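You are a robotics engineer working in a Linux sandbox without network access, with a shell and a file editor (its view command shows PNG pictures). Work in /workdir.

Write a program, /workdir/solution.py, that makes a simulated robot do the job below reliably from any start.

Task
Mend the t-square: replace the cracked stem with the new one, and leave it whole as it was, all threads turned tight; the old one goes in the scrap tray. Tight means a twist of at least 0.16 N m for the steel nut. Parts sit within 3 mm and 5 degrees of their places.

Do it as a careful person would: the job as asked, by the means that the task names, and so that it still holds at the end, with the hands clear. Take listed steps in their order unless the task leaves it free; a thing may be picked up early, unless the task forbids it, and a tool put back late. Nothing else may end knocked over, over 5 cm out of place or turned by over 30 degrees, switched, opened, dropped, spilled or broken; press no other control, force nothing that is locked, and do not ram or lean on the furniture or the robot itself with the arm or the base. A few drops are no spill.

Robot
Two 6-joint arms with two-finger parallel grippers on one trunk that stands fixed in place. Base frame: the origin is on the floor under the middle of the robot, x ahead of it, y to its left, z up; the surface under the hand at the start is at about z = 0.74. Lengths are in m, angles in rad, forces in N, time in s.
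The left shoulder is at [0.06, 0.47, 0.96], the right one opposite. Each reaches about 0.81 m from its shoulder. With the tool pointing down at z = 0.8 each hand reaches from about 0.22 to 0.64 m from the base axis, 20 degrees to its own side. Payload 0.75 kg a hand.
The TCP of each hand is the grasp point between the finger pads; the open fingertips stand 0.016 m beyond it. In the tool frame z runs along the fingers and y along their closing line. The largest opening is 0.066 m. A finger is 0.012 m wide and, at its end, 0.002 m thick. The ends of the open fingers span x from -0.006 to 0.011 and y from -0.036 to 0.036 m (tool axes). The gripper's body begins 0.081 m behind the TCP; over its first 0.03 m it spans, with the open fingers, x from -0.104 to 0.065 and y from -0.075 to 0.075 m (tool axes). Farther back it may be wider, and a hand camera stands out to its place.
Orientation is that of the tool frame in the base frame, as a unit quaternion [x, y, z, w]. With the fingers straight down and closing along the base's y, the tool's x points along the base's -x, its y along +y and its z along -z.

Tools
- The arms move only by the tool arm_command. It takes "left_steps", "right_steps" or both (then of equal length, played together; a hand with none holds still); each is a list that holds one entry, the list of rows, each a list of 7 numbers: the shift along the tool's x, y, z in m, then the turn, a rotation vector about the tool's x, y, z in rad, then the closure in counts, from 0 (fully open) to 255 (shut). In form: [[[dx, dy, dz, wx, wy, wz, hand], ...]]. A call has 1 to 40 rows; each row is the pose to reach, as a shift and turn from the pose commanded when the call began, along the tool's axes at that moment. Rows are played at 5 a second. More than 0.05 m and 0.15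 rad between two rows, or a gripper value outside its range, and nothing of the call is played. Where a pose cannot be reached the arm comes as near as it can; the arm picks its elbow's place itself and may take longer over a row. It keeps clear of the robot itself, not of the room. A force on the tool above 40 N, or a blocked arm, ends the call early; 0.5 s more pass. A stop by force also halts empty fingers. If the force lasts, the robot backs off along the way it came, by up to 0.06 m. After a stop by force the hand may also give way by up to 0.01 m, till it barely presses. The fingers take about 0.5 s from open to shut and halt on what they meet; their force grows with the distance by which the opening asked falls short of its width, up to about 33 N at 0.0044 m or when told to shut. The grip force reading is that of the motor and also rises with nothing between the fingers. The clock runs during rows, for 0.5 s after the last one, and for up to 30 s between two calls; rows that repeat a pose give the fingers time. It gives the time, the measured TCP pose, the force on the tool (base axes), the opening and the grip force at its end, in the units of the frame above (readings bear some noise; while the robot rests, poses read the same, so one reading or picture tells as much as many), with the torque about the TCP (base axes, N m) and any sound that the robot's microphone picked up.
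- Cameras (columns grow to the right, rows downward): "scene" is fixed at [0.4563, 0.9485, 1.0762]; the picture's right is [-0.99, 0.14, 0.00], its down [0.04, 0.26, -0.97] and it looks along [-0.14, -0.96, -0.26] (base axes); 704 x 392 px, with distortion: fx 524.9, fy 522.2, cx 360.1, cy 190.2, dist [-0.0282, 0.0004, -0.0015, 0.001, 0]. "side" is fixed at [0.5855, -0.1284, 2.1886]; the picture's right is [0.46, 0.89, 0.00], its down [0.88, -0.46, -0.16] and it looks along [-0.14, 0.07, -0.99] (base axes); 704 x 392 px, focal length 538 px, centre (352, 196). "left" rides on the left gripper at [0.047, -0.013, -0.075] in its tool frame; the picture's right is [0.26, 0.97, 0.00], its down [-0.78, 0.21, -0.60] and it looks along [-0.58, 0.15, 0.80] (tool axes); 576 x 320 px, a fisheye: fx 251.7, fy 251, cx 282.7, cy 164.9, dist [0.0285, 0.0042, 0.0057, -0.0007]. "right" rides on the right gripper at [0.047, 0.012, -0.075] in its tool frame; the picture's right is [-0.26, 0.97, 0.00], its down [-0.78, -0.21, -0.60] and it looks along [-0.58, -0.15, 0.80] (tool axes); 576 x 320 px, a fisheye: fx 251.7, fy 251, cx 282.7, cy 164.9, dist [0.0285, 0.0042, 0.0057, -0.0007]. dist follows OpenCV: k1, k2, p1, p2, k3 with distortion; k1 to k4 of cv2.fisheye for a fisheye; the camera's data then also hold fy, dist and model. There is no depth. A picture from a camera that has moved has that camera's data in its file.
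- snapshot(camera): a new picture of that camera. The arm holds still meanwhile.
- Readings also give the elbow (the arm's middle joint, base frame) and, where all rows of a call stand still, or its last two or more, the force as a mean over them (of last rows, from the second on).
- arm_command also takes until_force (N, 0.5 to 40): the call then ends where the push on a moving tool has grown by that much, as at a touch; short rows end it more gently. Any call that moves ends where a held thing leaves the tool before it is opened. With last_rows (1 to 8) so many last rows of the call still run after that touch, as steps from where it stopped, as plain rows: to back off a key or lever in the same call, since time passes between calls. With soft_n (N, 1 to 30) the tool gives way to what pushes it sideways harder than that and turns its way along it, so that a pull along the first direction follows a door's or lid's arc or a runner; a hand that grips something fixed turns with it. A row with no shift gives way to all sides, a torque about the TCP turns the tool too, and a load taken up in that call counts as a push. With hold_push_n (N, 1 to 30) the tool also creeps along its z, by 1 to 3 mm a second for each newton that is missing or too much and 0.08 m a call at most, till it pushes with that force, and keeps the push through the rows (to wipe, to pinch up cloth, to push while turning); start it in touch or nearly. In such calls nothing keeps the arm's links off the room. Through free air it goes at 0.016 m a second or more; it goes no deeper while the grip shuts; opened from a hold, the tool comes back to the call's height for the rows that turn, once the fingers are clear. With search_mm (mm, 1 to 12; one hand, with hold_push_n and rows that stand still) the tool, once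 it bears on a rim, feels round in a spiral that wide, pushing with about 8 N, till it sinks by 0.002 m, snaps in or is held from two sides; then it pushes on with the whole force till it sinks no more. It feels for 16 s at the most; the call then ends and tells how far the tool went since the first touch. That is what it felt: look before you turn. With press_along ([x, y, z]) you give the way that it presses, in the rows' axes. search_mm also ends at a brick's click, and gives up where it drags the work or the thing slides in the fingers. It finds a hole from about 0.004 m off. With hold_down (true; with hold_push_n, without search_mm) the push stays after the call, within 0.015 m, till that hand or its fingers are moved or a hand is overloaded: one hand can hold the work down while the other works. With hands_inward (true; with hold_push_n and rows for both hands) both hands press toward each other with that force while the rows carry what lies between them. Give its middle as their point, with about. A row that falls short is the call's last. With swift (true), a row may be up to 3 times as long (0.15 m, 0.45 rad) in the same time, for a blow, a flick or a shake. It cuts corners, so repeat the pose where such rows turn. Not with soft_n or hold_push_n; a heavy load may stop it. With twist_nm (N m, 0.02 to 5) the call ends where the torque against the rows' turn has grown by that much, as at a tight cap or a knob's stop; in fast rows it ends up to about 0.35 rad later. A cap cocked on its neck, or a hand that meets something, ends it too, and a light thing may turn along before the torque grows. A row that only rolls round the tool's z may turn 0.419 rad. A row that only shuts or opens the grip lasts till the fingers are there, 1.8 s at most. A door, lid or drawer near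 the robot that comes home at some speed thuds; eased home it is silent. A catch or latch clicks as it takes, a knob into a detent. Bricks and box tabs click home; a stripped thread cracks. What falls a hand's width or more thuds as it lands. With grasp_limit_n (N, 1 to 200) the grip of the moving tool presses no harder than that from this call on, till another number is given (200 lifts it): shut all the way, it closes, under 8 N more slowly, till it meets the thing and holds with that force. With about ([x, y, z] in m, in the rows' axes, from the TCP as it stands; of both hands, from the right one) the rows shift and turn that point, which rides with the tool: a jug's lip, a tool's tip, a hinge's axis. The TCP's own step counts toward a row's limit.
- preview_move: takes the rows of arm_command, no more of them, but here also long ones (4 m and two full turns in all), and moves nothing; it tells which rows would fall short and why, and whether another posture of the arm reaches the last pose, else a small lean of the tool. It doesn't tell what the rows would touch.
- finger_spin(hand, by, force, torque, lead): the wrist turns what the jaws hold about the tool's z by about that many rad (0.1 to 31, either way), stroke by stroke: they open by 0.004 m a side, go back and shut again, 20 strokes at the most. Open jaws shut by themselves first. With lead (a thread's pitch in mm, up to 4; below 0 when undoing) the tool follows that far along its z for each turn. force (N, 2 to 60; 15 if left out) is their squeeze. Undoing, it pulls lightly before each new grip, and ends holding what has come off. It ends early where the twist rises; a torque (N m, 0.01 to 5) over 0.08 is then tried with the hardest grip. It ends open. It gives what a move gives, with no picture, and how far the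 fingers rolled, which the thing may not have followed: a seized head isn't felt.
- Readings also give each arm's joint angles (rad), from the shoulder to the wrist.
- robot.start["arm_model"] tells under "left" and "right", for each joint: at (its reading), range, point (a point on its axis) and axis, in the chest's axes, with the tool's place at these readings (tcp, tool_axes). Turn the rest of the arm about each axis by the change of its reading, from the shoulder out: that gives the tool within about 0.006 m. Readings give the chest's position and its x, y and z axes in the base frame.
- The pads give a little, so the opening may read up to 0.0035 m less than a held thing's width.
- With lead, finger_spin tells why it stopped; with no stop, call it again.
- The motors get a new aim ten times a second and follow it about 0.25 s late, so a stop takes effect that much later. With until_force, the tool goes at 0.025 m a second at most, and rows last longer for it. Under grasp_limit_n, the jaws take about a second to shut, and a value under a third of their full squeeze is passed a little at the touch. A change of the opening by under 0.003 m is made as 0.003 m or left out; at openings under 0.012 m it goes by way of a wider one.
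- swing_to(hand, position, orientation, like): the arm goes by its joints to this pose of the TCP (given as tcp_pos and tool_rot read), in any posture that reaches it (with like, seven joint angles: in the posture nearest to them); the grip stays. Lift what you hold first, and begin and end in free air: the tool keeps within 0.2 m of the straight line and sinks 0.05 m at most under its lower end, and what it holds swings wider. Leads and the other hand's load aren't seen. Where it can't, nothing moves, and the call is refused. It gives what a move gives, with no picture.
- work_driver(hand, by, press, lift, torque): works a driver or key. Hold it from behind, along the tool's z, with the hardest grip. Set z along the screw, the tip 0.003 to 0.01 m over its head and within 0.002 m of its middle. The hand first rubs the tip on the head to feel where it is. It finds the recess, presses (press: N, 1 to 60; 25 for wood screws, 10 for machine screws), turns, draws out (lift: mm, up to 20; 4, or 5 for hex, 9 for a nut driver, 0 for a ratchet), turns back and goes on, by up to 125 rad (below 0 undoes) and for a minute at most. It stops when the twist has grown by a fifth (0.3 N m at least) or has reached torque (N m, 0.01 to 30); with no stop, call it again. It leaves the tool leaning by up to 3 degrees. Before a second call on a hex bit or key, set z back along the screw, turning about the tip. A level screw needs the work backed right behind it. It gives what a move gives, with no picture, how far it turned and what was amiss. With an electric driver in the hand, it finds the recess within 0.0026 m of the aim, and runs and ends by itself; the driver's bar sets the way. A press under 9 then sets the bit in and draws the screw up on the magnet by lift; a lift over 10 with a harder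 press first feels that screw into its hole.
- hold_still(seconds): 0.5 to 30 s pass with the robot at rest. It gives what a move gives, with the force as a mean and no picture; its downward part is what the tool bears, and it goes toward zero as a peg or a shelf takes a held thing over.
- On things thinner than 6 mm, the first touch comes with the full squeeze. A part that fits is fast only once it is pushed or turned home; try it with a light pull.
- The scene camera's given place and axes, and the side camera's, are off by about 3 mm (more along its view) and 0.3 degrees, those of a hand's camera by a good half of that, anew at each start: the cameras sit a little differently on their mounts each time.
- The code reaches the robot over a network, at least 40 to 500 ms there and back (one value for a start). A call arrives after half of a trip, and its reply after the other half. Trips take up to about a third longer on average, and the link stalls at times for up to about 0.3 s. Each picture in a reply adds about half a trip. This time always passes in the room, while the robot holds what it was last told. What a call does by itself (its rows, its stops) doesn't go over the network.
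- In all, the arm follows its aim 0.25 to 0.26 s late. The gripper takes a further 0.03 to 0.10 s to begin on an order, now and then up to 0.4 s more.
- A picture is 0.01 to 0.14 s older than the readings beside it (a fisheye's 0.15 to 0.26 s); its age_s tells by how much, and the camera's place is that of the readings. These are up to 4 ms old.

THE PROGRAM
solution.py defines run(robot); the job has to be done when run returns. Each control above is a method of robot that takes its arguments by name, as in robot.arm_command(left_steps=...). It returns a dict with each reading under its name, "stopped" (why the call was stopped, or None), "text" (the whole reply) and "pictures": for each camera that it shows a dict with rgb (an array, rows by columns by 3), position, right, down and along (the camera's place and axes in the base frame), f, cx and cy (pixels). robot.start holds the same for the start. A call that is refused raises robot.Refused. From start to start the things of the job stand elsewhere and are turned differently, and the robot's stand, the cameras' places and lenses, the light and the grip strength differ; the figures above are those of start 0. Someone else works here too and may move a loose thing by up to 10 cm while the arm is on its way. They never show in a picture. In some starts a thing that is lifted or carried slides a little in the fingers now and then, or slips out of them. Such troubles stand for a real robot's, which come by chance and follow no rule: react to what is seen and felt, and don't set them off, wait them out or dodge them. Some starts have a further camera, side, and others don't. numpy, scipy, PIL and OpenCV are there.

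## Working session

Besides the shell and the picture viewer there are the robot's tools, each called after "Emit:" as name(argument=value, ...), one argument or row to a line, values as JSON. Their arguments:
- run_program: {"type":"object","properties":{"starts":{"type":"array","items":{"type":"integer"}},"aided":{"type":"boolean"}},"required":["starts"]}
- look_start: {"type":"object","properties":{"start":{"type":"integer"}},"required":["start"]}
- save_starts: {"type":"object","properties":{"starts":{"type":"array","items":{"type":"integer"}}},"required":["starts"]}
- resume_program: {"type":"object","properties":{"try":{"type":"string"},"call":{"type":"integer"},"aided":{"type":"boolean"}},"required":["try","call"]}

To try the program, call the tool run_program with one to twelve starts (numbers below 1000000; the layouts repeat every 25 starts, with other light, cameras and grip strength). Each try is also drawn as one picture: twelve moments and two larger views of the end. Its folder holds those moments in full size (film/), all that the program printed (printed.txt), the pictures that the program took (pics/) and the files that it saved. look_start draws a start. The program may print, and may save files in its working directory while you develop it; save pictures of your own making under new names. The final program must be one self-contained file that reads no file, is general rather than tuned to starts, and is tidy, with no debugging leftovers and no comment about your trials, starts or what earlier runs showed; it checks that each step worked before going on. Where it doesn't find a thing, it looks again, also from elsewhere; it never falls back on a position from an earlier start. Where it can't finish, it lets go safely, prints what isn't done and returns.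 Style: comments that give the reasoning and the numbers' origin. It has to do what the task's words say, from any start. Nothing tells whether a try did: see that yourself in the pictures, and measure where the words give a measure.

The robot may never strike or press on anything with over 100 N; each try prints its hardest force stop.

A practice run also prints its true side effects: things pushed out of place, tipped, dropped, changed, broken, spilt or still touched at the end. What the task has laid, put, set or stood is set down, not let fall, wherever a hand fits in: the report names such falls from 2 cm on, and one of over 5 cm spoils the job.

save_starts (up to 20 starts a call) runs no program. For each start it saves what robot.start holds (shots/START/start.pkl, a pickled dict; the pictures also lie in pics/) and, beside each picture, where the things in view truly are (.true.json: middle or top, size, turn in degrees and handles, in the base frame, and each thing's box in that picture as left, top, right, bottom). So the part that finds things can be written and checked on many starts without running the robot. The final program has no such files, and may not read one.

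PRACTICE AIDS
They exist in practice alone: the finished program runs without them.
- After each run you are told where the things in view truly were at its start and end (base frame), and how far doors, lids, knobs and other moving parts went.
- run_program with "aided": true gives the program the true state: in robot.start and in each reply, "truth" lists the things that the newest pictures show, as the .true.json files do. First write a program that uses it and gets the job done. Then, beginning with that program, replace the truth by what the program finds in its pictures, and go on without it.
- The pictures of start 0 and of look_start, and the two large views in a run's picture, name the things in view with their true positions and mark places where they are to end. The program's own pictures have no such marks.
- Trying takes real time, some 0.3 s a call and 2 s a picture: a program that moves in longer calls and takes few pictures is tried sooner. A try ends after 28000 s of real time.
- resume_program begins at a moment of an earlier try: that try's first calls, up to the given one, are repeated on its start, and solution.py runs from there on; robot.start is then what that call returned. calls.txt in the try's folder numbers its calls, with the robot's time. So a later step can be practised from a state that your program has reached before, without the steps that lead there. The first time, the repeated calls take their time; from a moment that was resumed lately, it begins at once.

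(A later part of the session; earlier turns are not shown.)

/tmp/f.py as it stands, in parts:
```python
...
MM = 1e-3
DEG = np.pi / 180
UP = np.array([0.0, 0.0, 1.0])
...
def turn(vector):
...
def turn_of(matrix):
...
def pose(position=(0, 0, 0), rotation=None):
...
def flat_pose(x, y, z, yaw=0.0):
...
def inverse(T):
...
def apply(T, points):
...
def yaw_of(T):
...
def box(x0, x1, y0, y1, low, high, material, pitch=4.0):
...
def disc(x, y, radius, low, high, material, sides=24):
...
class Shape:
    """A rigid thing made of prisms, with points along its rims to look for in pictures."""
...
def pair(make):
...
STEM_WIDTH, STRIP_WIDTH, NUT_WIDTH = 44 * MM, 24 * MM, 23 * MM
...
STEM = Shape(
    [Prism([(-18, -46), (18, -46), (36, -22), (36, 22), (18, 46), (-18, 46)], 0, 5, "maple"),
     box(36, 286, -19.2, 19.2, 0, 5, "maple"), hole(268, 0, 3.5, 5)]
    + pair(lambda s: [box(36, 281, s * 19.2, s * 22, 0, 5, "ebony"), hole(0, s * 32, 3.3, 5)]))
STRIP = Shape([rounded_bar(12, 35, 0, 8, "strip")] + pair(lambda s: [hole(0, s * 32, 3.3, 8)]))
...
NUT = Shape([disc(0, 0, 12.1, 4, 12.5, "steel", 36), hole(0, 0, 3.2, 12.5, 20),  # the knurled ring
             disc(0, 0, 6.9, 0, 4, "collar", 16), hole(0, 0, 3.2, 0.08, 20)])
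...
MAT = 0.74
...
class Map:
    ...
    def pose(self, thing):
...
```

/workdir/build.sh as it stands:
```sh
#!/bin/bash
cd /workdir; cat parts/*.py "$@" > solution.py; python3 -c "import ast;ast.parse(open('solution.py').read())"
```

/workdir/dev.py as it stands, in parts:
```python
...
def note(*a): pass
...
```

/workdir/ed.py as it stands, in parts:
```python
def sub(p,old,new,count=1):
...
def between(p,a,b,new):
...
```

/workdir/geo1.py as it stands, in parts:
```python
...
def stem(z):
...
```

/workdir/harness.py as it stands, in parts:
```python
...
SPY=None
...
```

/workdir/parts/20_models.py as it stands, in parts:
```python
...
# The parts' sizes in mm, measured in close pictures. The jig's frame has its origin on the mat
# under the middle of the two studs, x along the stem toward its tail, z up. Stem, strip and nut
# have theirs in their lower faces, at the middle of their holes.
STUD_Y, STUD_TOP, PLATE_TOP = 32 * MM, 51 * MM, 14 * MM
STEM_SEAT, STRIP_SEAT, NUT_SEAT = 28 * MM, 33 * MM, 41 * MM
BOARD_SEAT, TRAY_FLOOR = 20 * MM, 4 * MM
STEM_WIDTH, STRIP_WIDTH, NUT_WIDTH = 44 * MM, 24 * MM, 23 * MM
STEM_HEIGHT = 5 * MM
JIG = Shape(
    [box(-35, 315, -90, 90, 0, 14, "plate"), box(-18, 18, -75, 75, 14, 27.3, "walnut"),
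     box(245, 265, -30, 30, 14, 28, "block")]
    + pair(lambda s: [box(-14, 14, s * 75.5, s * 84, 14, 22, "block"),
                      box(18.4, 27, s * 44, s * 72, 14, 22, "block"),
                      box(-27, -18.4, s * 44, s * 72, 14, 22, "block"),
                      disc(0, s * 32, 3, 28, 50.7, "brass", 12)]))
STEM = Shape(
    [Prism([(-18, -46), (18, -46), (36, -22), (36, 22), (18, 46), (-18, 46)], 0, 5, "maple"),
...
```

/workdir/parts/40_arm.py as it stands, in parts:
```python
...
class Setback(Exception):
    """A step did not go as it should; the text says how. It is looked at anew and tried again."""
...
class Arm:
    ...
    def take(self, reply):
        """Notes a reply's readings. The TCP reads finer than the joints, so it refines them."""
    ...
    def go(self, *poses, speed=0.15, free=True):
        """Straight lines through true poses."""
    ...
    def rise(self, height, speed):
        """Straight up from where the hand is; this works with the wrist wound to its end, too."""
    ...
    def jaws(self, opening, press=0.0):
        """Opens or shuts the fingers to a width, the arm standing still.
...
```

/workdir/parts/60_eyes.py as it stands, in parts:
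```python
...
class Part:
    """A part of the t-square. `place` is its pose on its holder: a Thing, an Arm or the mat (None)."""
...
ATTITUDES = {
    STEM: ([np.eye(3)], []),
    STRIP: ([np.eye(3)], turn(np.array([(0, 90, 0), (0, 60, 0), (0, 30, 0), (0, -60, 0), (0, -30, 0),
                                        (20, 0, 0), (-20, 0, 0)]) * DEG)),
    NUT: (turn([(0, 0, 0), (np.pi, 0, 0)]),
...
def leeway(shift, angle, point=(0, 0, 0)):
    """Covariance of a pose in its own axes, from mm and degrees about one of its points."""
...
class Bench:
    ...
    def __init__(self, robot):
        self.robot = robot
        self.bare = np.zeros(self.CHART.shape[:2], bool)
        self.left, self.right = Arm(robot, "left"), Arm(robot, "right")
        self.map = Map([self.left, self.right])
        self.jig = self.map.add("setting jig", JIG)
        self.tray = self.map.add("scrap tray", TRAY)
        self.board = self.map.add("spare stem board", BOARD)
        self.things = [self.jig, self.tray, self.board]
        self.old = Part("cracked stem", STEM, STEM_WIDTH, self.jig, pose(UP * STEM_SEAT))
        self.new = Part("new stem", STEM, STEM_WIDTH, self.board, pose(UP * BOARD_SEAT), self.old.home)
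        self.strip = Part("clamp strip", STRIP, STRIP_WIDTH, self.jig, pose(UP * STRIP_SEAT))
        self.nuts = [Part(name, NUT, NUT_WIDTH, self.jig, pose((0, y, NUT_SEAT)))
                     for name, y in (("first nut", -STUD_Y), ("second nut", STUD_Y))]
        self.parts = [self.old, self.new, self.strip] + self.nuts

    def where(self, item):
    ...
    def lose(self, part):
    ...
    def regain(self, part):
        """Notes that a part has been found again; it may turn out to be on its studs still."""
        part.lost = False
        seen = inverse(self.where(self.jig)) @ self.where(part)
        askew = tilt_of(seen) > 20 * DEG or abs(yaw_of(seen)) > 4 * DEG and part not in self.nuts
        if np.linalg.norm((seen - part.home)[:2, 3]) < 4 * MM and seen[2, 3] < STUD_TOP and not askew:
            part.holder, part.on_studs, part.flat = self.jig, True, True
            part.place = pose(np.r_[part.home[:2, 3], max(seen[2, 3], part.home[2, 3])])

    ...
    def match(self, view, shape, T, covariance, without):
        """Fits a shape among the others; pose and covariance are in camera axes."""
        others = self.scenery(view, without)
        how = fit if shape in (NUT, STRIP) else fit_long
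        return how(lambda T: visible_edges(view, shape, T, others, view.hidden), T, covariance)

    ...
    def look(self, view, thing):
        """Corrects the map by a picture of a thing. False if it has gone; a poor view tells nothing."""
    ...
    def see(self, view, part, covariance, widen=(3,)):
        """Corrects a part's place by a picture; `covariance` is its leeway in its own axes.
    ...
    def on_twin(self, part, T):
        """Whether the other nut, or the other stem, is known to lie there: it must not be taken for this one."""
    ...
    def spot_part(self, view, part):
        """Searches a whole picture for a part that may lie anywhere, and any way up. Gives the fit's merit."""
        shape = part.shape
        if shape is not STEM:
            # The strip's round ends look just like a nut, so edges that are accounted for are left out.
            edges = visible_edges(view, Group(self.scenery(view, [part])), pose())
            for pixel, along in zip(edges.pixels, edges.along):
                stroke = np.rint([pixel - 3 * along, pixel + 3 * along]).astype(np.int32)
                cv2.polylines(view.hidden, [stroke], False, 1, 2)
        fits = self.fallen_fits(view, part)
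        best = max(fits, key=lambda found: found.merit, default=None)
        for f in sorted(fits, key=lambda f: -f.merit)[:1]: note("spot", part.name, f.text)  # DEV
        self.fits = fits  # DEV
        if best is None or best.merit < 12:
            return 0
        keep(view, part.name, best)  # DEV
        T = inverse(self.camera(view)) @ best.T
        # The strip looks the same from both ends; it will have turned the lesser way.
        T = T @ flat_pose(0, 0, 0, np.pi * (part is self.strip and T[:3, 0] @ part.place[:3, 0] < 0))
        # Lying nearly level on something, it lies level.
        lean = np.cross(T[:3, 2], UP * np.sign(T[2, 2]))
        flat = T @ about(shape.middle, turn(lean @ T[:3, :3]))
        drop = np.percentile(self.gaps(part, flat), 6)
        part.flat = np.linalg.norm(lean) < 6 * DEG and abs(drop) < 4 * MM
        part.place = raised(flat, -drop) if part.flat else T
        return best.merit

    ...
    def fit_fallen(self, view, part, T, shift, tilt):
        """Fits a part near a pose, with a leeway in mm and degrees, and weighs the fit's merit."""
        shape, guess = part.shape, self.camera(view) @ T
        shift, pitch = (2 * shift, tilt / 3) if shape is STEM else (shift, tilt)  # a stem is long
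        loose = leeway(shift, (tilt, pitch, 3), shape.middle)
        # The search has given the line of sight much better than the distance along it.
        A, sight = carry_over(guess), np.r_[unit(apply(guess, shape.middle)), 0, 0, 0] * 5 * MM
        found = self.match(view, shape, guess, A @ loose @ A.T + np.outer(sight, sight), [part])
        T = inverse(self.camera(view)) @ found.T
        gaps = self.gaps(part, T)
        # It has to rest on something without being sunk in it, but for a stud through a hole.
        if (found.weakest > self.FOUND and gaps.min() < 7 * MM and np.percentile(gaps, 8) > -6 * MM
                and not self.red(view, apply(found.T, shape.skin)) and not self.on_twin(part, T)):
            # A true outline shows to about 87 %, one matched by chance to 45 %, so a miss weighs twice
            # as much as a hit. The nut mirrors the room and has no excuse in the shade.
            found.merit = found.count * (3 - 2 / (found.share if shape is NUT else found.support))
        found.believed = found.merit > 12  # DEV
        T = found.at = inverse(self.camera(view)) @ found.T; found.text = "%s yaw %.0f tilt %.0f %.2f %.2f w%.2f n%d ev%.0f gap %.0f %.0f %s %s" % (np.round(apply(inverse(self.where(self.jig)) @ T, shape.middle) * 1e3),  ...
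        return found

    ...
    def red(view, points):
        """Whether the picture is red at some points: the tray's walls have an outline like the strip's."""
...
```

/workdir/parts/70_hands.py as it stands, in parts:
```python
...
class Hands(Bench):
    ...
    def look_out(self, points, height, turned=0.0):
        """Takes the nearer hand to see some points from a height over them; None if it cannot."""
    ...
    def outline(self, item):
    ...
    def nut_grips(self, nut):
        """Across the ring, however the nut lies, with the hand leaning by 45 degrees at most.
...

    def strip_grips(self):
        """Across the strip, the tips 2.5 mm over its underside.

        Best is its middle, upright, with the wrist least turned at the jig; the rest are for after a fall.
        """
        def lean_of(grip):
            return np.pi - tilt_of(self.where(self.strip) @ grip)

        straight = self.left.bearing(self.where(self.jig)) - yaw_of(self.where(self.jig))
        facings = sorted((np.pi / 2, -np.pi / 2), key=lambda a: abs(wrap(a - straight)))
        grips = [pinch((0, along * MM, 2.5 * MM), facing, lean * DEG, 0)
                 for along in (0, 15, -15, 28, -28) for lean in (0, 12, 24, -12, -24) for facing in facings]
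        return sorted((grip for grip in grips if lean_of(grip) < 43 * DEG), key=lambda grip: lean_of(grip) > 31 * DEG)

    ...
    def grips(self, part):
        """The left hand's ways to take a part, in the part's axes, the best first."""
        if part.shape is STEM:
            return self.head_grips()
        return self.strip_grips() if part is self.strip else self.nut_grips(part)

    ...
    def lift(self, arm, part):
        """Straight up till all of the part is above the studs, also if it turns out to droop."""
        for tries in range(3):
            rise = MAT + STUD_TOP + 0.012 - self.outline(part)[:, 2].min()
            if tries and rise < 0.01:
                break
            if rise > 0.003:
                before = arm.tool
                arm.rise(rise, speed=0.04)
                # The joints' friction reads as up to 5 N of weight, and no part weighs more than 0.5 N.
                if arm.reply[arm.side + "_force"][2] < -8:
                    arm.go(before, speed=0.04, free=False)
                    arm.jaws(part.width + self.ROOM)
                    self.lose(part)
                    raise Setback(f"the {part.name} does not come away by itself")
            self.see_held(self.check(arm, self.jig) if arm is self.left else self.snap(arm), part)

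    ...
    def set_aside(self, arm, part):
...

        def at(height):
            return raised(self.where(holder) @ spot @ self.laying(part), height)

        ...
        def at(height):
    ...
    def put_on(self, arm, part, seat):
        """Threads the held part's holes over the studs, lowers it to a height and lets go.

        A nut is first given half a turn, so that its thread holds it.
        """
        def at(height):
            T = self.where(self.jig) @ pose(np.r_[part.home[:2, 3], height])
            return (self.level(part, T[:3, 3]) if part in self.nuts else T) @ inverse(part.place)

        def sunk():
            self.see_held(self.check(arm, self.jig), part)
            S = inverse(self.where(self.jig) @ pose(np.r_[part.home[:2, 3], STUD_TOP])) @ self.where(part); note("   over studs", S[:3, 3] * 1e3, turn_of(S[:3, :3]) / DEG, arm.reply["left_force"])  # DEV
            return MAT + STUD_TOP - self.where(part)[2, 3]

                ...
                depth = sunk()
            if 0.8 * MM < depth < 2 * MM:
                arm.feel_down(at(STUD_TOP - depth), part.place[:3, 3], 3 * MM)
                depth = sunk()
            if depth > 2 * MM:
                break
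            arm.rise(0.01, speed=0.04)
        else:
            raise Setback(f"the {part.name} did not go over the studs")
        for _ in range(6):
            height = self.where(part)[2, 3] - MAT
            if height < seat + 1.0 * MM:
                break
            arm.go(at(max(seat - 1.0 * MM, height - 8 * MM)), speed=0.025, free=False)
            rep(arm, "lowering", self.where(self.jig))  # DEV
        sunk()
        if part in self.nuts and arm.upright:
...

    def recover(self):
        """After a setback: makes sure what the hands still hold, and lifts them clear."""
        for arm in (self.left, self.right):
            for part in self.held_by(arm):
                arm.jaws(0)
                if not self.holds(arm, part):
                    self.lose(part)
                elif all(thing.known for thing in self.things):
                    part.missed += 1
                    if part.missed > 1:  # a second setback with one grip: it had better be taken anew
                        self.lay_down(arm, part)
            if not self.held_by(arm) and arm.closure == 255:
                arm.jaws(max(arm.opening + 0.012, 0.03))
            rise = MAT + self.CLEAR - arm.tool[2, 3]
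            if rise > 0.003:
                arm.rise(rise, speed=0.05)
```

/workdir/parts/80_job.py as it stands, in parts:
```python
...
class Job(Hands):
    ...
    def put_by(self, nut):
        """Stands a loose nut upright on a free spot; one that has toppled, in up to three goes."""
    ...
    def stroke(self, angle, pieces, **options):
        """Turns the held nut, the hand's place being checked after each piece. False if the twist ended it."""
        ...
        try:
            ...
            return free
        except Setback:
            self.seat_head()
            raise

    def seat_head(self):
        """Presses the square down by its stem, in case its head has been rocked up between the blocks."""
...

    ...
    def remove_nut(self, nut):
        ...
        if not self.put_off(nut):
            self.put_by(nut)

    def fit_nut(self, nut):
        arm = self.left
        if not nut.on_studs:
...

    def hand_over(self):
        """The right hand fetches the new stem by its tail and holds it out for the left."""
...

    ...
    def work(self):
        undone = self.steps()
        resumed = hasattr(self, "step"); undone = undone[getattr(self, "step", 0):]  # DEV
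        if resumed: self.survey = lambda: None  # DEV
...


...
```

View /workdir/v/a.png

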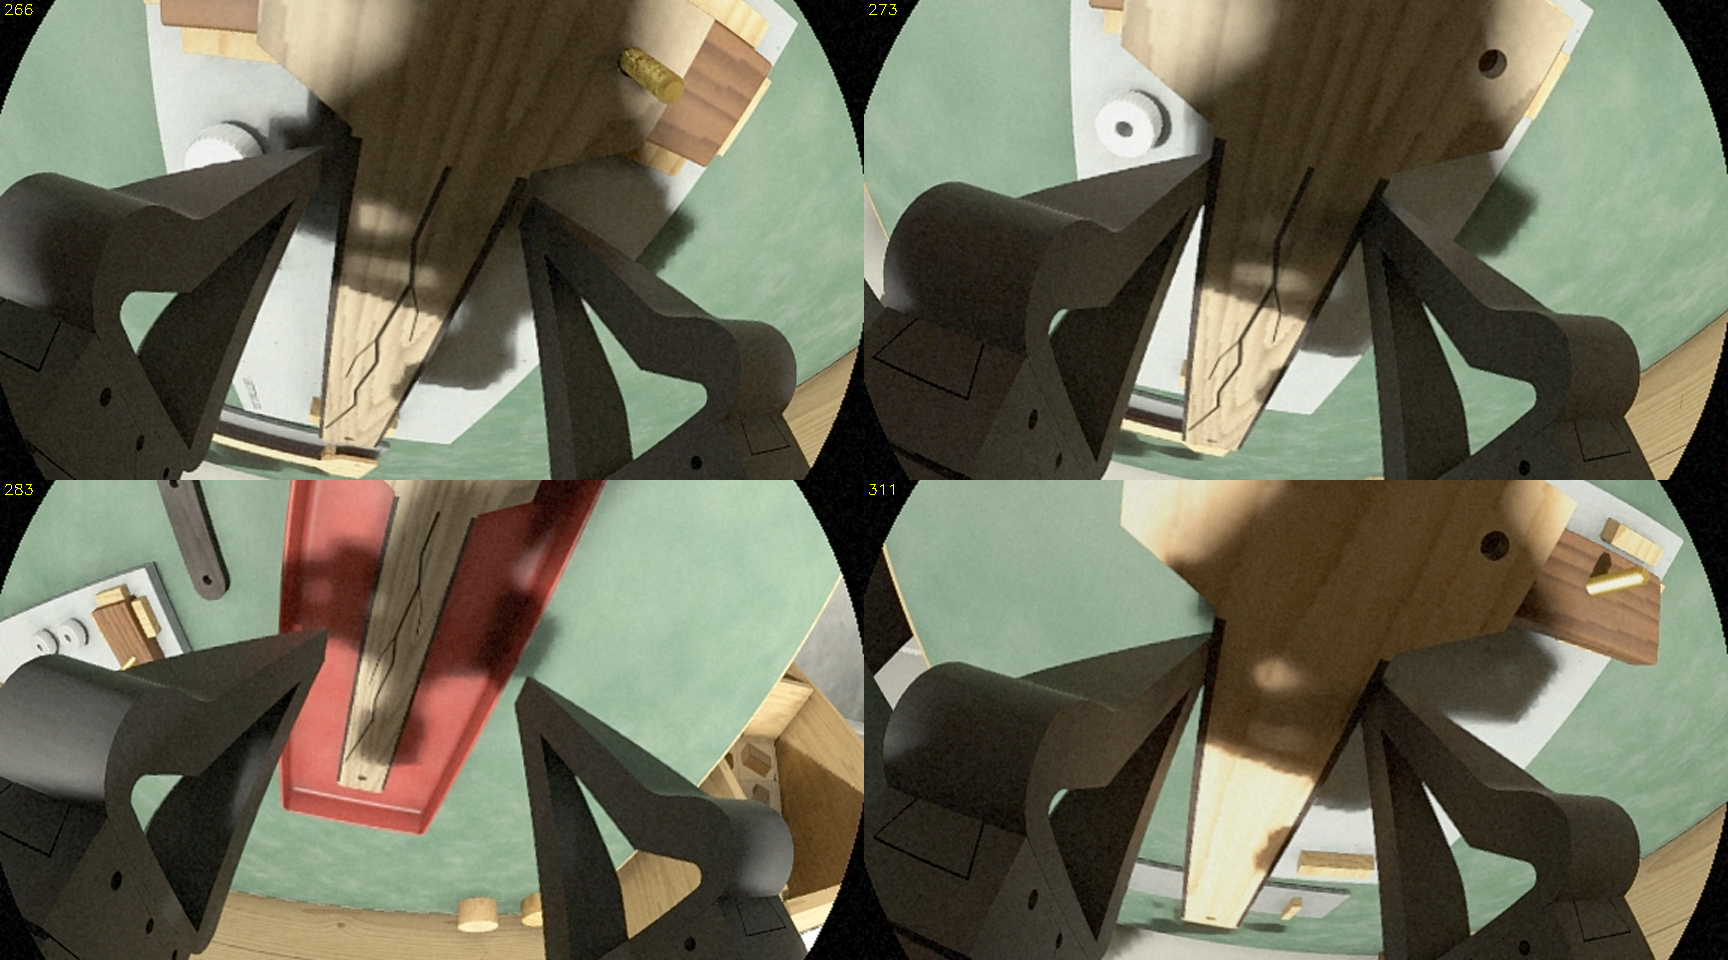

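```bash
cd /workdir && cp -r parts parts_v9 && cat parts/35_find* | sed -n 1,114p && cat ed.py && cat drops2.py | head -70 && cat dry.py
```

```text
# ---------------------------------------------------------------- searching a picture for a shape

def hues(log):
    """Red against green, and green against blue."""
    return np.stack([log[..., 0] - log[..., 1], log[..., 1] - log[..., 2]], -1)


def kinds(hue, mat):
    """How much a hue looks like mat, grey, wood or the tray's red, going by the mat's own hue."""
    known = hues(np.array([LOG_COLOUR[name] for name in ("mat", "plate", "maple", "tray")]))
    known[3] = (known[2] + known[3]) / 2  # glare and shade leave the red much paler
    distance = (((hue - mat)[..., None, :] - (known - known[0])) ** 2).sum(-1)
    weight = np.exp(-(distance - distance.min(-1, keepdims=True)) / (2 * 0.09**2))
    return weight / weight.sum(-1, keepdims=True)


def colours_at(view, pixels, clear):
    """The kinds of colour at some pixels, fading out in the dark."""
    flat = view.sample(cv2.GaussianBlur(view.log, (0, 0), 1.2), pixels)
    hue, grey = hues(flat), flat.mean(-1)
    # In glare the red is cut off first, which would make pale wood look green.
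    hue[..., 0] = np.where(flat[..., 0] > np.log(250), hue.max(-1), hue[..., 0])
    # A camera's colour cast shifts all hues alike, by up to 0.08; the lit mat shows how.
    mat = hues(LOG_COLOUR["mat"])
    like = clear & (grey > np.log(60)) & (np.linalg.norm(hue - mat, axis=-1) < 0.13)
    if like.sum() > 100:
        mat = np.median(hue[like], 0)
    return kinds(hue, mat) * np.clip(np.exp(grey) / 40, 0, 1)[..., None]


def colour_plan(shape, cell):
    """Places on and around a shape, seen from above, and each kind of colour's worth there."""
    low, high = shape.points[:, :2].min(0) - 0.02, shape.points[:, :2].max(0) + 0.02
    grid = np.stack(np.meshgrid(*[np.arange(a, b, cell / 2) for a, b in zip(low, high)]), -1)
    places = grid.reshape(-1, 2)
    depth, colour, _ = shape.hit(pose(-100 * UP), unit(np.c_[places, np.full(len(places), -100)]))
    on = np.isfinite(depth)
    width = 2 * int(0.018 / (cell / 2)) + 1
    near = cv2.dilate(on.reshape(grid.shape[:2]).astype(np.uint8), np.ones((width, width), np.uint8))
    around = (near.ravel() > 0) & ~on
    kind = kinds(hues(colour), hues(LOG_COLOUR["mat"])).argmax(1)
    own = np.bincount(kind[on], minlength=4) > 0.2 * on.sum()
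    # Each of the shape's main colours has an equal say, and so has the absence of them around it.
    worth = np.zeros((len(places), 4))
    worth[around] = np.where(own, -1, 1) / around.sum()
    for k in range(4):
        cells = on & (kind == k)
        worth[cells] = np.where(np.arange(4) == k, 1, -1) / max(cells.sum(), 0.2 * on.sum())
    return places, worth / np.abs(worth[:, 0]).sum()


def doubled(x, y):
    """A direction with its angle doubled, so that an edge looks the same from either side."""
    return np.stack([x * x - y * y, 2 * x * y], -1)


def likely_poses(view, camera, shape, height, count):
    """Scores and level poses at which a shape's plan best matches the picture, laid flat at a height.

    Big things go by their colours, which a lean of the camera by some degrees leaves in place.
    Nuts and strip have none of their own, so they go by the direction of their edges.
    """
    # The plane is sampled around what the middle of the picture's upper half shows.
    eye, sight = inverse(camera)[:3, 3], unit([0, -0.3, 1]) @ camera[:3, :3]
    distance = (height - eye[2]) / sight[2]
    by_colour = shape not in (NUT, STRIP)
    cell = 6 * MM if by_colour else 1.5 * MM
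    line, (x, y, _) = np.arange(-1.4 * distance, 1.4 * distance, cell), eye + distance * sight
    grid = np.stack(np.broadcast_arrays(x + line, y + line[:, None], height), -1)
    pixels = view.project(apply(camera, grid))
    clear = view.inside(pixels) & (view.sample(view.blocked, pixels) == 0)
    if not clear.any():
        return []
    if by_colour:
        features = colours_at(view, pixels, clear)
        places, worth = colour_plan(shape, cell)
    else:
        flat = view.sample(view.log, pixels)
        features = doubled(*np.gradient(flat, axis=(1, 0))).sum(2)
        features /= np.linalg.norm(features, axis=-1, keepdims=True) + 0.1**2
        top = (shape.points[:, 2] > shape.points[:, 2].max() - MM)
        places = shape.points[top, :2]
        # Many things have two long edges, so the strip's round ends count more.
        weight = 1 + 2.0 * (np.abs(shape.tangents[top, 0]) > 0.3) * (shape is STRIP)
    features = cv2.GaussianBlur((features * clear[..., None]).astype(np.float32), (0, 0), 0.8)
    middle = (places.min(0) + places.max(0)) / 2
    half = int(np.linalg.norm(places - middle, axis=1).max() / cell) + 2
    features = np.pad(features, ((half, half), (half, half), (0, 0)))
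    period = 1 if shape is NUT else 180 if shape is STRIP else 360
    yaws = np.arange(0, period, 4) * DEG
    scores = []
    for yaw in yaws:
        R = turn(UP * yaw)[:2, :2]
        if not by_colour:
            along = shape.tangents[top, :2] @ R.T
            worth = doubled(along[:, 1], -along[:, 0]) * weight[:, None] / weight.sum()
        column, row = (np.rint((places - middle) @ R.T / cell).astype(int) + half).T
        stencil = np.zeros((2 * half + 1, 2 * half + 1, worth.shape[1]), np.float32)
        np.add.at(stencil, (row, column), worth)
        scores.append(cv2.matchTemplate(features, stencil, cv2.TM_CCORR))
    scores, poses = np.array(scores), []
    if shape is NUT:  # it mirrors the room, so in the hand's shadow it is a bright spot however it lies
        grey = flat.mean(-1)
        ring = [0.019 / cell * np.array([np.cos(a), np.sin(a)]) for a in np.arange(8) * np.pi / 4]
        around = [np.roll(cv2.blur(grey, (5, 5)), np.rint(way).astype(int), (0, 1)) for way in ring]
        scores += np.clip(cv2.blur(grey, (7, 7)) - np.sort(around, 0)[-2], 0, 0.4) * clear
    for _ in range(count):
        k, row, column = np.unravel_index(scores.argmax(), scores.shape)
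        poses.append((scores.max(), flat_pose(*grid[row, column], yaws[k]) @ pose(np.r_[-middle, 0])))
        similar = np.abs(wrap(yaws - yaws[k], period * DEG)) < 20 * DEG
        scores[similar, max(row - 7, 0):row + 8, max(column - 7, 0):column + 8] = -np.inf
    return poses
def sub(p,old,new,count=1):
    p=glob.glob('/workdir/parts/'+p+'*')[0]; s=open(p).read(); assert s.count(old)>=1,(p,old); open(p,'w').write(s.replace(old,new,count))
def between(p,a,b,new):
    p=glob.glob('/workdir/parts/'+p+'*')[0]; s=open(p).read(); i=s.index(a); j=s.index(b,i) if b else len(s); open(p,'w').write(s[:i]+new+s[j:])
import glob


# ======== stem drop tests
RNG=None; JOB=[]
COUNT={("cracked stem","left"):2,("new stem","right"):3,("new stem","left"):1}
_follow=Arm.follow
def follow(self,path,free=True):
    global RNG
    if RNG is None: RNG=np.random.default_rng(int(abs(SPY.start['left_tcp_pos'][0])*1e4)+int(abs(SPY.start['right_tcp_pos'][1])*1e7)+SEED)
    held=[p for j in JOB for p in j.held_by(self) if COUNT.get((p.name,self.side),0)>0]
    far=np.linalg.norm((self.chain.forward(path[-1])-self.chain.forward(self.aim))[:2,3])>0.03
    if not(held and far): return _follow(self,path,free)
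    part=held[0]; COUNT[part.name,self.side]-=1
    k=RNG.integers(1,len(path)+1)
    _follow(self,path[:k],free)
    note('DROP',part.name,self.side,k,len(path))
    self.jaws(part.width+0.02); self.jaws(0)
    raise Setback('dropped on purpose')
Arm.follow=follow
Job.TRIES=14
_regain=Job.regain
def regain(self,item):
    _regain(self,item)
    T=inverse(self.where(self.jig))@self.where(item); top=item.shape.points[:,2].max()
    note('REGAIN',item.name,apply(T,(0.134*(item.shape is STEM),0,top/2))*1e3,'yaw %.0f tilt %.0f'%(yaw_of(T)/DEG,tilt_of(T)/DEG),'flat',item.flat,'studs',item.on_studs,'TRUE',rel(item))
Job.regain=regain
def rel(item):
    J=TRUTH.get('setting jig')
    if not J: return
    Tj=flat_pose(*J['centre'][:2],MAT,J['yaw']*DEG)@pose((-0.14,0,0))
    return [(apply(inverse(Tj),t['centre'])*1e3,round(t['yaw']-J['yaw']),t['tilt']) for t in SPY.seen if 'centre' in t and (t['name']==item.name or 'nut' in item.name and 'nut' in t['name'])]
TRUTH={}
_snap=Job.snap
def snap(self,arm):
    JOB[:]=[self]
    v=_snap(self,arm); TRUTH.update({t['name']:t for t in SPY.seen if 'centre' in t}); return v
Job.snap=snap
_steps=Job.steps
Job.steps=lambda self:_steps(self)[:5]
SEED=1
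from t_spot import *
import dev,io,contextlib
class Fake:
    class Refused(Exception): pass
    def __init__(s,n):
        s.start=pickle.load(open(f'shots/{n}/start.pkl','rb')); s.r=dict(s.start); s.n=0
        s.ch={k:Chain(s.start['arm_model'][k],np.array(s.start['chest position'])) for k in('left','right')}
        s.q={k:np.array(s.start[k+'_joint angles'])[MOVING] for k in s.ch}; s.minq5=9; s.maxstep=0; s.rows=0
    def arm_command(s,twist_nm=None,**kw):
        s.n+=1; r=s.r; r['stopped']=None; r['text']=''
        for k,(rows,) in kw.items():
            k=k[:-6]; ch=s.ch[k]; T0=ch.forward(s.q[k]); assert 1<=len(rows)<=40; last=np.zeros(6); s.rows+=len(rows)
            for row in rows:
                d=np.array(row[:6]); dr=np.linalg.norm(turn_of(turn(last[3:]).T@turn(d[3:])))
                pure=np.abs(d[:5]-last[:5]).max()<1e-9
                if np.linalg.norm(d[:3]-last[:3])>.05 or dr>(.419 if pure else .15): raise s.Refused('row too long %.3f %.3f'%(np.linalg.norm(d[:3]-last[:3]),dr))
                last=d
                q=ch.solve(T0@pose(d[:3],turn(d[3:])),s.q[k]); assert q is not None
                s.maxstep=max(s.maxstep,np.abs(q-s.q[k])[:5].max()); s.q[k]=q; s.minq5=min(s.minq5,q[4])
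            full=np.zeros(7); full[MOVING]=q
            r[k+'_joint angles']=full; r[k+'_tcp_pos']=ch.forward(q)[:3,3]; r[k+'_gripper_width']=max(.053*(row[6]==255),OPENING*(1-row[6]/255)); r[k+'_ft_torque']=[0,0,.3]; r[k+'_force']=[0,0,0]
        if twist_nm and s.job.seated(): r['stopped']='twist'
        return dict(r)
class V: pass
class Dry(Job):
    def __init__(s,robot,tr):
        super().__init__(robot); s.tr=tr; robot.job=s; s.arcs=[]; s.info=[]
        for a in (s.left,s.right):
            a.lag[:,1]=0; a.lag_covariance[:,1,1]=0
            def arc(q,g,sp,a=a,f=a.arc): s.arcs.append((a.side,[p.name for p in s.held_by(a)])); return f(q,g,sp)
            a.arc=arc
    def seated(s): return any(n.on_studs and n.undone and not n.sure and (n.place-n.home)[2,3]<.5*MM for n in s.nuts)
    def snap(s,arm): v=V(); v.arm=arm; return v
    def look(s,v,t): return True
    def see(s,*a,**k): return True
    @staticmethod
    def holds(a,p): return True
    def spot_thing(s,v,t,final): s.map.move(t,s.tr[t.name]); return True
    def chart(s,v):
        P=s.CHART; s.bare=(P[...,0]>.31)&(P[...,1]<.55)&(cv2.dilate((s.height_at(P.reshape(-1,3))[0]>MM).reshape(s.bare.shape).astype(np.uint8),np.ones((7,7),np.uint8))==0)
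    def choose(s,arm,part,grips):
        g=super().choose(arm,part,grips)
        if g is not None and part.shape is STEM: s.info.append('%s%d/%.0f'%(arm.side[0],round(g[0,3]*1e3,-1),180-tilt_of(g)/DEG))
        return g
dev.rep=dev.checkpoint=lambda *a:None; dev.tr=lambda *a:None; dev.note=lambda *a:None
if __name__=='__main__':
  amp=float(sys.argv[3]) if len(sys.argv)>3 else 0
  for n in range(int(sys.argv[1]),int(sys.argv[2])):
    s=n%25; rng=np.random.default_rng(n); tr=truth(s)
    if len(tr)<3: tr={**truth(1),**tr}
    common=rng.normal(0,amp*MM,3)
    tr={k:flat_pose(*common[:2],0,0)@T for k,T in tr.items()}
    r=Fake(s); j=Dry(r,tr); t0=time.time(); out=io.StringIO()
    with contextlib.redirect_stdout(out): j.work()
    print(n,'calls',r.n,'q5 %.2f step %.2f'%(r.minq5,r.maxstep),*j.info,'ARC' *bool(j.arcs),j.arcs or '','slid'*bool(np.abs(j.slid-pose()).max()>0),out.getvalue().strip().replace('\n',' | ')[:150].replace('the t-square is mended','ok'),'%.0fs'%(time.time()-t0),flush=True)
```

```bash
cd /workdir && cat > /tmp/e.py <<'EOF'
from ed import *
sub('20','''# under the middle of the two studs, x along the stem toward its tail, z up. Stem, strip and nut
# have theirs in their lower faces, at the middle of their holes.
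STUD_Y, STUD_TOP, PLATE_TOP = 32 * MM, 51 * MM, 14 * MM''','''# under the middle of the two studs, x along the stem toward its tail, z up. The parts have
# theirs in their lower faces, at the middle of their holes or studs.
STUD_Y, STUD_TOP, BLOCK_TOP, PLATE_TOP = 32 * MM, 51 * MM, 22 * MM, 14 * MM''')
sub('20','''STEM_WIDTH, STRIP_WIDTH, NUT_WIDTH = 44 * MM, 24 * MM, 23 * MM''','''HEAD_WIDTH, STEM_WIDTH, STRIP_WIDTH, NUT_WIDTH = 36 * MM, 44 * MM, 24 * MM, 23 * MM''')
between('20','JIG = Shape(','STEM = Shape(','''JIG = Shape(
    [box(-35, 315, -90, 90, 0, 14, "plate"), box(245, 265, -30, 30, 14, 28, "block")]
    + pair(lambda s: [box(-14, 14, s * 75.5, s * 84, 14, 22, "block"),
                      box(18.4, 27, s * 44, s * 72, 14, 22, "block"),
                      box(-27, -18.4, s * 44, s * 72, 14, 22, "block")]))
HEAD = Shape([box(-18, 18, -75, 75, 0, 13.3, "walnut")] + pair(lambda s: [disc(0, s * 32, 3, 14, 36.7, "brass", 12)]))
''')
sub('35','180 if shape is STRIP else 360','180 if shape in (STRIP, HEAD) else 360')
sub('60','''    STEM: ([np.eye(3)], []),
''','''    STEM: ([np.eye(3)], []),
    HEAD: ([np.eye(3)], turn(np.array([(0, 13, 0), (0, 0, 8), (0, -13, 0), (0, 0, -8), (3, 0, 0)]) * DEG)),
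''')
sub('60','''        self.old = Part(''','''        self.head = Part("head", HEAD, HEAD_WIDTH, self.jig, pose(UP * PLATE_TOP))
        self.old = Part(''')
sub('60','self.parts = [self.old, self.new, self.strip]','self.parts = [self.head, self.old, self.new, self.strip]')
sub('60','how = fit if shape in (NUT, STRIP) else fit_long','how = fit if shape in (NUT, STRIP, HEAD) else fit_long')
sub('60','''        # The strip looks the same from both ends; it will have turned the lesser way.
        T = T @ flat_pose(0, 0, 0, np.pi * (part is self.strip and T''','''        # Strip and head look the same from both ends; they will have turned the lesser way.
        T = T @ flat_pose(0, 0, 0, np.pi * (shape in (STRIP, HEAD) and T''')
sub('60','''                and not self.red(view, apply(found.T, shape.skin)) and not self.on_twin(part, T)):''',
'''                and (shape is HEAD or not self.red(view, apply(found.T, shape.skin))) and not self.on_twin(part, T)):''')
sub('60','''        if np.linalg.norm((seen - part.home)[:2, 3]) < 4 * MM and seen[2, 3] < STUD_TOP and not askew:''',
'''        near = np.linalg.norm((seen - part.home)[:2, 3]) < 4 * MM and seen[2, 3] < STUD_TOP
        if near and not askew and part is not self.head:''')
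sub('70','''    def strip_grips(self):
        """Across the strip, the tips 2.5 mm over its underside.''','''    def bar_grips(self, bar):
        """Across the strip or the head, the tips 2.5 mm over its underside.''')
sub('70','self.where(self.strip) @ grip','self.where(bar) @ grip')
sub('70','return self.strip_grips() if part is self.strip else self.nut_grips(part)','return self.nut_grips(part) if part in self.nuts else self.bar_grips(part)')
sub('70','''        """Threads the held part's holes over the studs, lowers it to a height and lets go.

        A nut is first given half a turn, so that its thread holds it.
        """
''','''        """Feels the held part over the studs, or the head between its blocks, lowers it to a height and lets go.

        A nut is first given half a turn, so that its thread holds it.
        """
        rim = BLOCK_TOP if part is self.head else STUD_TOP

''')
import re
p=glob.glob('/workdir/parts/70*')[0]; s=open(p).read(); i=s.index('        def at(height):\n            T = self.where(self.jig) @ pose(np.r_[part.home'); j=s.index('    def recover')
s=s[:i]+s[i:j].replace('STUD_TOP','rim').replace('did not go over the studs','did not go into its place')+s[j:]; open(p,'w').write(s)
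sub('80','''    def hand_over(self):''','''    def head_in_place(self):
        """Whether the head still lies between its blocks. On top of one it is 8 mm higher there."""
        head = self.head
        if head.holder is self.left:
            return False
        head.sure = False
        view = self.look_out(self.outline(head), 0.1)
        if view and self.look(view, self.jig):
            self.see(view, head, leeway(1.5, (1, 3, 1), HEAD.middle), (3, 6))
        home = apply(self.where(self.jig) @ head.home, HEAD.points)
        S = inverse(self.where(self.jig) @ head.home) @ self.where(head); note("HEAD", "%.1f" % (np.linalg.norm(self.outline(head) - home, axis=1).max() * 1e3), S[:3, 3] * 1e3, turn_of(S[:3, :3]) / DEG)  # DEV
        head.flat = head.sure = np.linalg.norm(self.outline(head) - home, axis=1).max() < 4 * MM
        if head.sure:
            head.holder, head.place = self.jig, head.home
        return head.sure

    def reseat_head(self):
        """A stem that binds on the studs as it is drawn off may lift the head out of the jig."""
        for _ in range(4):
            if self.head_in_place():
                return
            self.take(self.left, self.head)
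            self.put_on(self.left, self.head, PLATE_TOP)
        raise Setback("the head does not go back between its blocks")

    def hand_over(self):''')
sub('80','''                self.put_by(nut)
        if stem.holder is self.right''','''                self.put_by(nut)
        if stem.holder is not arm and not stem.on_studs:
            self.reseat_head()
        if stem.holder is self.right''')
sub('80','def seat_head(self)','def press_down(self)')
sub('80','self.seat_head()','self.press_down()')
EOF
PYTHONPATH=/workdir python3 /tmp/e.py && grep -n "JIG\b" parts/* | cut -c1-140; cat dev.py | head -30; sed -n '/def put_on/,/def recover/p' parts/70*  | cut -c1-130
```

```text
parts/20_models.py:121:JIG = Shape(
parts/60_eyes.py:57:        self.jig = self.map.add("setting jig", JIG)
import glob,pickle,json,sys,time
def load_parts(upto='99'):
    g=globals()
    for f in sorted(glob.glob('/workdir/parts/*.py')):
        if f.split('/')[-1][:2]<=upto: exec(compile(open(f).read(),f,'exec'),g)
load_parts()
np.set_printoptions(precision=2,suppress=True,linewidth=200)
def tool_of(r,side): return pose(r[side+'_tcp_pos'],Rotation.from_quat(r[side+'_tool_rot']).as_matrix())
def gam(rgb,g=0.6): return np.ascontiguousarray((255*(np.asarray(rgb)[...,::-1]/255.)**g).astype(np.uint8))
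def tile(ims,cols):
    h=max(i.shape[0] for i in ims); w=max(i.shape[1] for i in ims)
    M=np.zeros(((len(ims)+cols-1)//cols*h,cols*w,3),np.uint8)
    for k,i in enumerate(ims): M[k//cols*h:k//cols*h+i.shape[0],k%cols*w:k%cols*w+i.shape[1]]=i
    return M
def start_truth(s):
    th={}
    for f in glob.glob(f'/workdir/shots/{s}/pics/*.true.json'):
        for t in json.load(open(f))['things']:
            if 'centre' in t: th[t['name']]=t
    return th
def rectify(V,T,z,x0,x1,y0,y1,s=5,g=0.5,grid=10):
    X,Y=np.meshgrid(np.arange(x0,x1,1/s),np.arange(y1,y0,-1/s))
    P=np.stack([X,Y,np.full_like(X,z)],-1)*MM
    im=gam(V.sample(V.rgb,V.project(apply(T,P))),g)
    for x in range(int(np.ceil(x0/grid))*grid,x1,grid):
        for y in range(int(np.ceil(y0/grid))*grid,y1,grid):
            cv2.circle(im,(int((x-x0)*s),int((y1-y)*s)),1,(255,255,0),-1)
        if x%20==0: cv2.putText(im,str(x),(int((x-x0)*s)-8,12),0,.4,(255,0,255))
    for y in range(int(np.ceil(y0/grid))*grid,y1,grid):
        if y%20==0: cv2.putText(im,str(y),(0,int((y1-y)*s)+4),0,.4,(255,0,255))
    def put_on(self, arm, part, seat):
        """Feels the held part over the studs, or the head between its blocks, lowers it to a height and lets go.

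        A nut is first given half a turn, so that its thread holds it.
        """
        rim = BLOCK_TOP if part is self.head else STUD_TOP

        def at(height):
            T = self.where(self.jig) @ pose(np.r_[part.home[:2, 3], height])
            return (self.level(part, T[:3, 3]) if part in self.nuts else T) @ inverse(part.place)

        def sunk():
            self.see_held(self.check(arm, self.jig), part)
            S = inverse(self.where(self.jig) @ pose(np.r_[part.home[:2, 3], rim])) @ self.where(part); note("   over studs", S[:3,
            return MAT + rim - self.where(part)[2, 3]

        arm.go(at(rim + 0.012))
        for tries in range(8):
            sunk()
            arm.go(at(rim + 4.5 * MM), speed=0.03)
            arm.settle(at(rim + 4.5 * MM), height=2.2 * MM, point=part.place[:3, 3])
            sunk()
            arm.feel_down(at(rim), part.place[:3, 3], 4 * MM)
            depth = sunk()
            if depth < 2 * MM:
                arm.feel_down(at(rim - depth), part.place[:3, 3], 3.5 * MM, stir=(1.6 + 0.2 * tries) * MM)
                depth = sunk()
            if 0.8 * MM < depth < 2 * MM:
                arm.feel_down(at(rim - depth), part.place[:3, 3], 3 * MM)
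                depth = sunk()
            if depth > 2 * MM:
                break
            arm.rise(0.01, speed=0.04)
        else:
            raise Setback(f"the {part.name} did not go into its place")
        for _ in range(6):
            height = self.where(part)[2, 3] - MAT
            if height < seat + 1.0 * MM:
                break
            arm.go(at(max(seat - 1.0 * MM, height - 8 * MM)), speed=0.025, free=False)
            rep(arm, "lowering", self.where(self.jig))  # DEV
        sunk()
        if part in self.nuts and arm.upright:
            arm.wind(min(arm.rolled + np.pi, STROKE / 2))
        self.release(arm, part, self.jig, seat)
        part.place, part.on_studs = pose(np.r_[part.home[:2, 3], seat]), True

    def recover(self):
```

```bash
cd /workdir && cat > head.py <<'EOF'


# ======== head displacement tests
TRUTH={}
_snap=Job.snap
def snap(self,arm):
    v=_snap(self,arm); TRUTH.update({t['name']:t for t in SPY.seen if 'centre' in t}); return v
Job.snap=snap
def rel():
    J=TRUTH.get('setting jig'); t=TRUTH.get('walnut square head')
    if not(J and t): return
    Tj=flat_pose(*J['centre'][:2],MAT,J['yaw']*DEG)@pose((-0.14,0,0))
    return apply(inverse(Tj),t['centre'])*1e3,round(t['yaw']-J['yaw'],1),t['tilt']
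_hip=Job.head_in_place
def hip(self):
    r=_hip(self); note('HEADTRUE',r,rel()); return r
Job.head_in_place=hip
def displace(self,k):
    rng=np.random.default_rng(int(abs(SPY.start['left_tcp_pos'][0])*1e4)+int(abs(SPY.start['right_tcp_pos'][1])*1e7)+k+SEED)
    arm,head=self.left,self.head
    self.take(arm,head)
    size=[10,3,6,2,15][k]*MM
    a=rng.uniform(0,2*np.pi); d=flat_pose(size*np.cos(a),size*np.sin(a),0,rng.uniform(-1,1)*size/0.1)
    if k in(0,2):
        e=rng.choice([-1,1])*0.06; d=pose((0,e,0))@flat_pose(0,rng.uniform(-2,2)*MM,0,rng.choice([-1,1])*size/0.12)@pose((0,-e,0))
    arm.go(self.where(self.jig)@d@pose(UP*0.025)@inverse(head.place),speed=0.04)
    arm.jaws(0.055); arm.rise(0.06,speed=0.08)
    note('DISPLACED',k,d[:2,3]*1e3,yaw_of(d)/DEG)
    head.holder,head.place,head.sure,head.flat=self.jig,head.home,True,True
    if k==4: self.lose(head)
_steps=Job.steps
def steps(self):
    s=_steps(self); extra=[('check',self.reseat_head)]
    for k in range(5): extra+=[('displace',lambda k=k:displace(self,k)),('reseat',self.reseat_head)]
    return s[:4]+extra+s[4:5]
Job.steps=steps
SEED=1
EOF
sed -i 's/undone = undone\[getattr(self, "step", 0):\]/undone = undone[getattr(self, "step", 0):]/' parts/80*; python3 dry.py 0 4; ./build.sh harness.py head.py
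```

```text
0 calls 376 q5 0.39 step 0.19 l50/8 r260/8 r260/8    ok 4s
1 calls 375 q5 0.39 step 0.21 l50/8 r250/20 r250/20    ok 4s
2 calls 372 q5 0.41 step 0.20 l50/8 r250/20 r250/20    ok 4s
3 calls 370 q5 0.35 step 0.23 l50/8 r250/20 r250/20    ok 4s
```

Emit:
run_program(
  starts=[13,1,8,20],
  aided=true,
)

```text
start 13: the program ran to its end; ended at 1170 s after 746 calls; force stops 0; side effects: none; picture: runs/039_start13/film.png
truly, at the start (base frame, m): setting jig middle [0.498, 0.003, 0.754], turned -82.0 degrees; walnut square head middle [0.479, 0.141, 0.772], turned -82.0 degrees; new stem middle [0.417, -0.282, 0.762], turned -179.0 degrees; clamp strip middle [0.479, 0.141, 0.777], turned -82.0 degrees; steel nut middle [0.447, 0.137, 0.787], turned -82.0 degrees; steel nut middle [0.51, 0.146, 0.787], turned -82.0 degrees; cracked stem middle [0.497, 0.009, 0.771], turned -82.0 degrees; scrap tray top [0.45, 0.325, 0.744], turned -11.0 degrees; scrap tray middle [0.45, 0.325, 0.755], turned -11.0 degrees; spare stem board middle [0.417, -0.282, 0.75], turned -179.0 degrees
truly, at the end (base frame, m): setting jig middle [0.499, 0.002, 0.754], turned -82.0 degrees; walnut square head middle [0.48, 0.141, 0.772], turned -82.0 degrees; new stem middle [0.499, 0.008, 0.771], turned -82.0 degrees; clamp strip middle [0.368, 0.196, 0.744], turned -82.0 degrees; steel nut middle [0.431, 0.071, 0.76], turned -55.0 degrees; steel nut middle [0.431, 0.024, 0.76], turned -75.0 degrees; cracked stem middle [0.452, 0.325, 0.746], turned -11.0 degrees; scrap tray top [0.45, 0.325, 0.744], turned -11.0 degrees; spare stem board middle [0.417, -0.282, 0.75], turned -179.0 degrees; scrap tray middle [0.45, 0.325, 0.755], turned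 -11.0 degrees
setback: the head is not where it was
setback: the head is not where it was
setback: the head is not where it was
setback: the head is not where it was
setback: the new stem is not down on its seat
the t-square is mended

start 1: the program ran to its end; ended at 1059 s after 718 calls; force stops 0; side effects: none; picture: runs/039_start1/film.png
truly, at the start (base frame, m): setting jig middle [0.39, 0.069, 0.754], turned -98.0 degrees; walnut square head middle [0.408, 0.208, 0.772], turned -98.0 degrees; new stem middle [0.461, -0.255, 0.762], turned 155.0 degrees; clamp strip middle [0.408, 0.208, 0.777], turned -98.0 degrees; steel nut middle [0.377, 0.212, 0.787], turned -98.0 degrees; steel nut middle [0.44, 0.204, 0.787], turned -98.0 degrees; cracked stem middle [0.391, 0.075, 0.771], turned -98.0 degrees; scrap tray top [0.471, 0.376, 0.744], turned -7.0 degrees; scrap tray middle [0.471, 0.376, 0.755], turned -7.0 degrees; spare stem board middle [0.461, -0.255, 0.75], turned 155.0 degrees
truly, at the end (base frame, m): setting jig middle [0.391, 0.069, 0.754], turned -98.0 degrees; walnut square head middle [0.41, 0.208, 0.772], turned -98.0 degrees; new stem middle [0.392, 0.074, 0.771], turned -98.0 degrees; clamp strip middle [0.427, 0.274, 0.744], turned -98.0 degrees; steel nut middle [0.345, 0.151, 0.76], turned -84.0 degrees; steel nut middle [0.462, 0.133, 0.76], turned -67.0 degrees; cracked stem middle [0.476, 0.375, 0.746], turned -7.0 degrees; scrap tray top [0.471, 0.376, 0.744], turned -7.0 degrees; spare stem board middle [0.461, -0.255, 0.75], turned 155.0 degrees; scrap tray middle [0.471, 0.376, 0.755], turned -7.0 degrees
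setback: the head does not go back between its blocks
setback: the left hand cannot get at the head
the t-square is mended

start 8: the program ran to its end; ended at 1102 s after 602 calls; force stops 0; side effects: none; picture: runs/039_start8/film.png
truly, at the start (base frame, m): setting jig middle [0.562, 0.061, 0.754], turned -65.0 degrees; walnut square head middle [0.503, 0.188, 0.772], turned -65.0 degrees; new stem middle [0.429, -0.25, 0.762], turned -175.0 degrees; clamp strip middle [0.503, 0.188, 0.777], turned -65.0 degrees; steel nut middle [0.474, 0.175, 0.787], turned -65.0 degrees; steel nut middle [0.532, 0.201, 0.787], turned -65.0 degrees; cracked stem middle [0.559, 0.066, 0.771], turned -65.0 degrees; scrap tray top [0.463, 0.363, 0.744], turned -4.0 degrees; spare stem board middle [0.429, -0.25, 0.75], turned -175.0 degrees; scrap tray middle [0.463, 0.363, 0.755], turned -4.0 degrees
truly, at the end (base frame, m): setting jig middle [0.562, 0.06, 0.754], turned -65.0 degrees; walnut square head middle [0.504, 0.187, 0.772], turned -65.0 degrees; new stem middle [0.561, 0.066, 0.771], turned -65.0 degrees; clamp strip middle [0.401, 0.225, 0.744], turned -65.0 degrees; steel nut middle [0.478, 0.106, 0.76], turned -50.0 degrees; steel nut middle [0.475, 0.256, 0.746], turned -44.0 degrees; cracked stem middle [0.466, 0.363, 0.746], turned -4.0 degrees; scrap tray top [0.463, 0.363, 0.744], turned -4.0 degrees; spare stem board middle [0.429, -0.25, 0.75], turned -175.0 degrees; scrap tray middle [0.463, 0.363, 0.755], turned -4.0 degrees
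the t-square is mended

start 20: the program ran to its end; ended at 4635 s after 643 calls; force stops 0; side effects: none; picture: runs/039_start20/film.png
truly, at the start (base frame, m): setting jig middle [0.509, -0.019, 0.754], turned -85.0 degrees; walnut square head middle [0.497, 0.12, 0.772], turned -85.0 degrees; new stem middle [0.452, -0.306, 0.762], turned -173.0 degrees; clamp strip middle [0.497, 0.12, 0.777], turned -85.0 degrees; steel nut middle [0.465, 0.118, 0.787], turned -85.0 degrees; steel nut middle [0.529, 0.123, 0.787], turned -85.0 degrees; cracked stem middle [0.508, -0.013, 0.771], turned -85.0 degrees; scrap tray top [0.472, 0.272, 0.744], turned -6.0 degrees; scrap tray middle [0.472, 0.272, 0.755], turned -6.0 degrees; spare stem board middle [0.452, -0.306, 0.75], turned -173.0 degrees
truly, at the end (base frame, m): setting jig middle [0.509, -0.019, 0.754], turned -85.0 degrees; walnut square head middle [0.498, 0.12, 0.772], turned -85.0 degrees; new stem middle [0.452, -0.306, 0.762], turned -173.0 degrees; clamp strip middle [0.498, 0.119, 0.777], turned -85.0 degrees; steel nut middle [0.444, 0.053, 0.76], turned -56.0 degrees; steel nut middle [1.028, -0.131, 0.751], turned -36.0 degrees; cracked stem middle [0.509, -0.014, 0.771], turned -85.0 degrees; scrap tray top [0.472, 0.272, 0.744], turned -6.0 degrees; spare stem board middle [0.452, -0.306, 0.75], turned -173.0 degrees; scrap tray middle [0.472, 0.272, 0.755], turned -6.0 degrees
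setback: the pads have wandered off the nut
setback: the pads have wandered off the nut
setback: the second nut is not where it was
solution.py:1426: RuntimeWarning: divide by zero encountered in scalar divide
  found.merit = found.count * (3 - 2 / (found.share if shape is NUT else found.support))
solution.py:1426: RuntimeWarning: invalid value encountered in scalar multiply
  found.merit = found.count * (3 - 2 / (found.share if shape is NUT else found.support))
setback: the second nut is nowhere to be seen, or cannot be got at
setback: the second nut is nowhere to be seen, or cannot be got at
setback: the second nut is nowhere to be seen, or cannot be got at
setback: the second nut is nowhere to be seen, or cannot be got at
setback: the second nut is nowhere to be seen, or cannot be got at
not done: take off the second nut; take off the clamp strip; lay the cracked stem in the scrap tray; check; displace; reseat; displace; reseat; displace; reseat; displace; reseat; displace; reseat; fit the new stem
```

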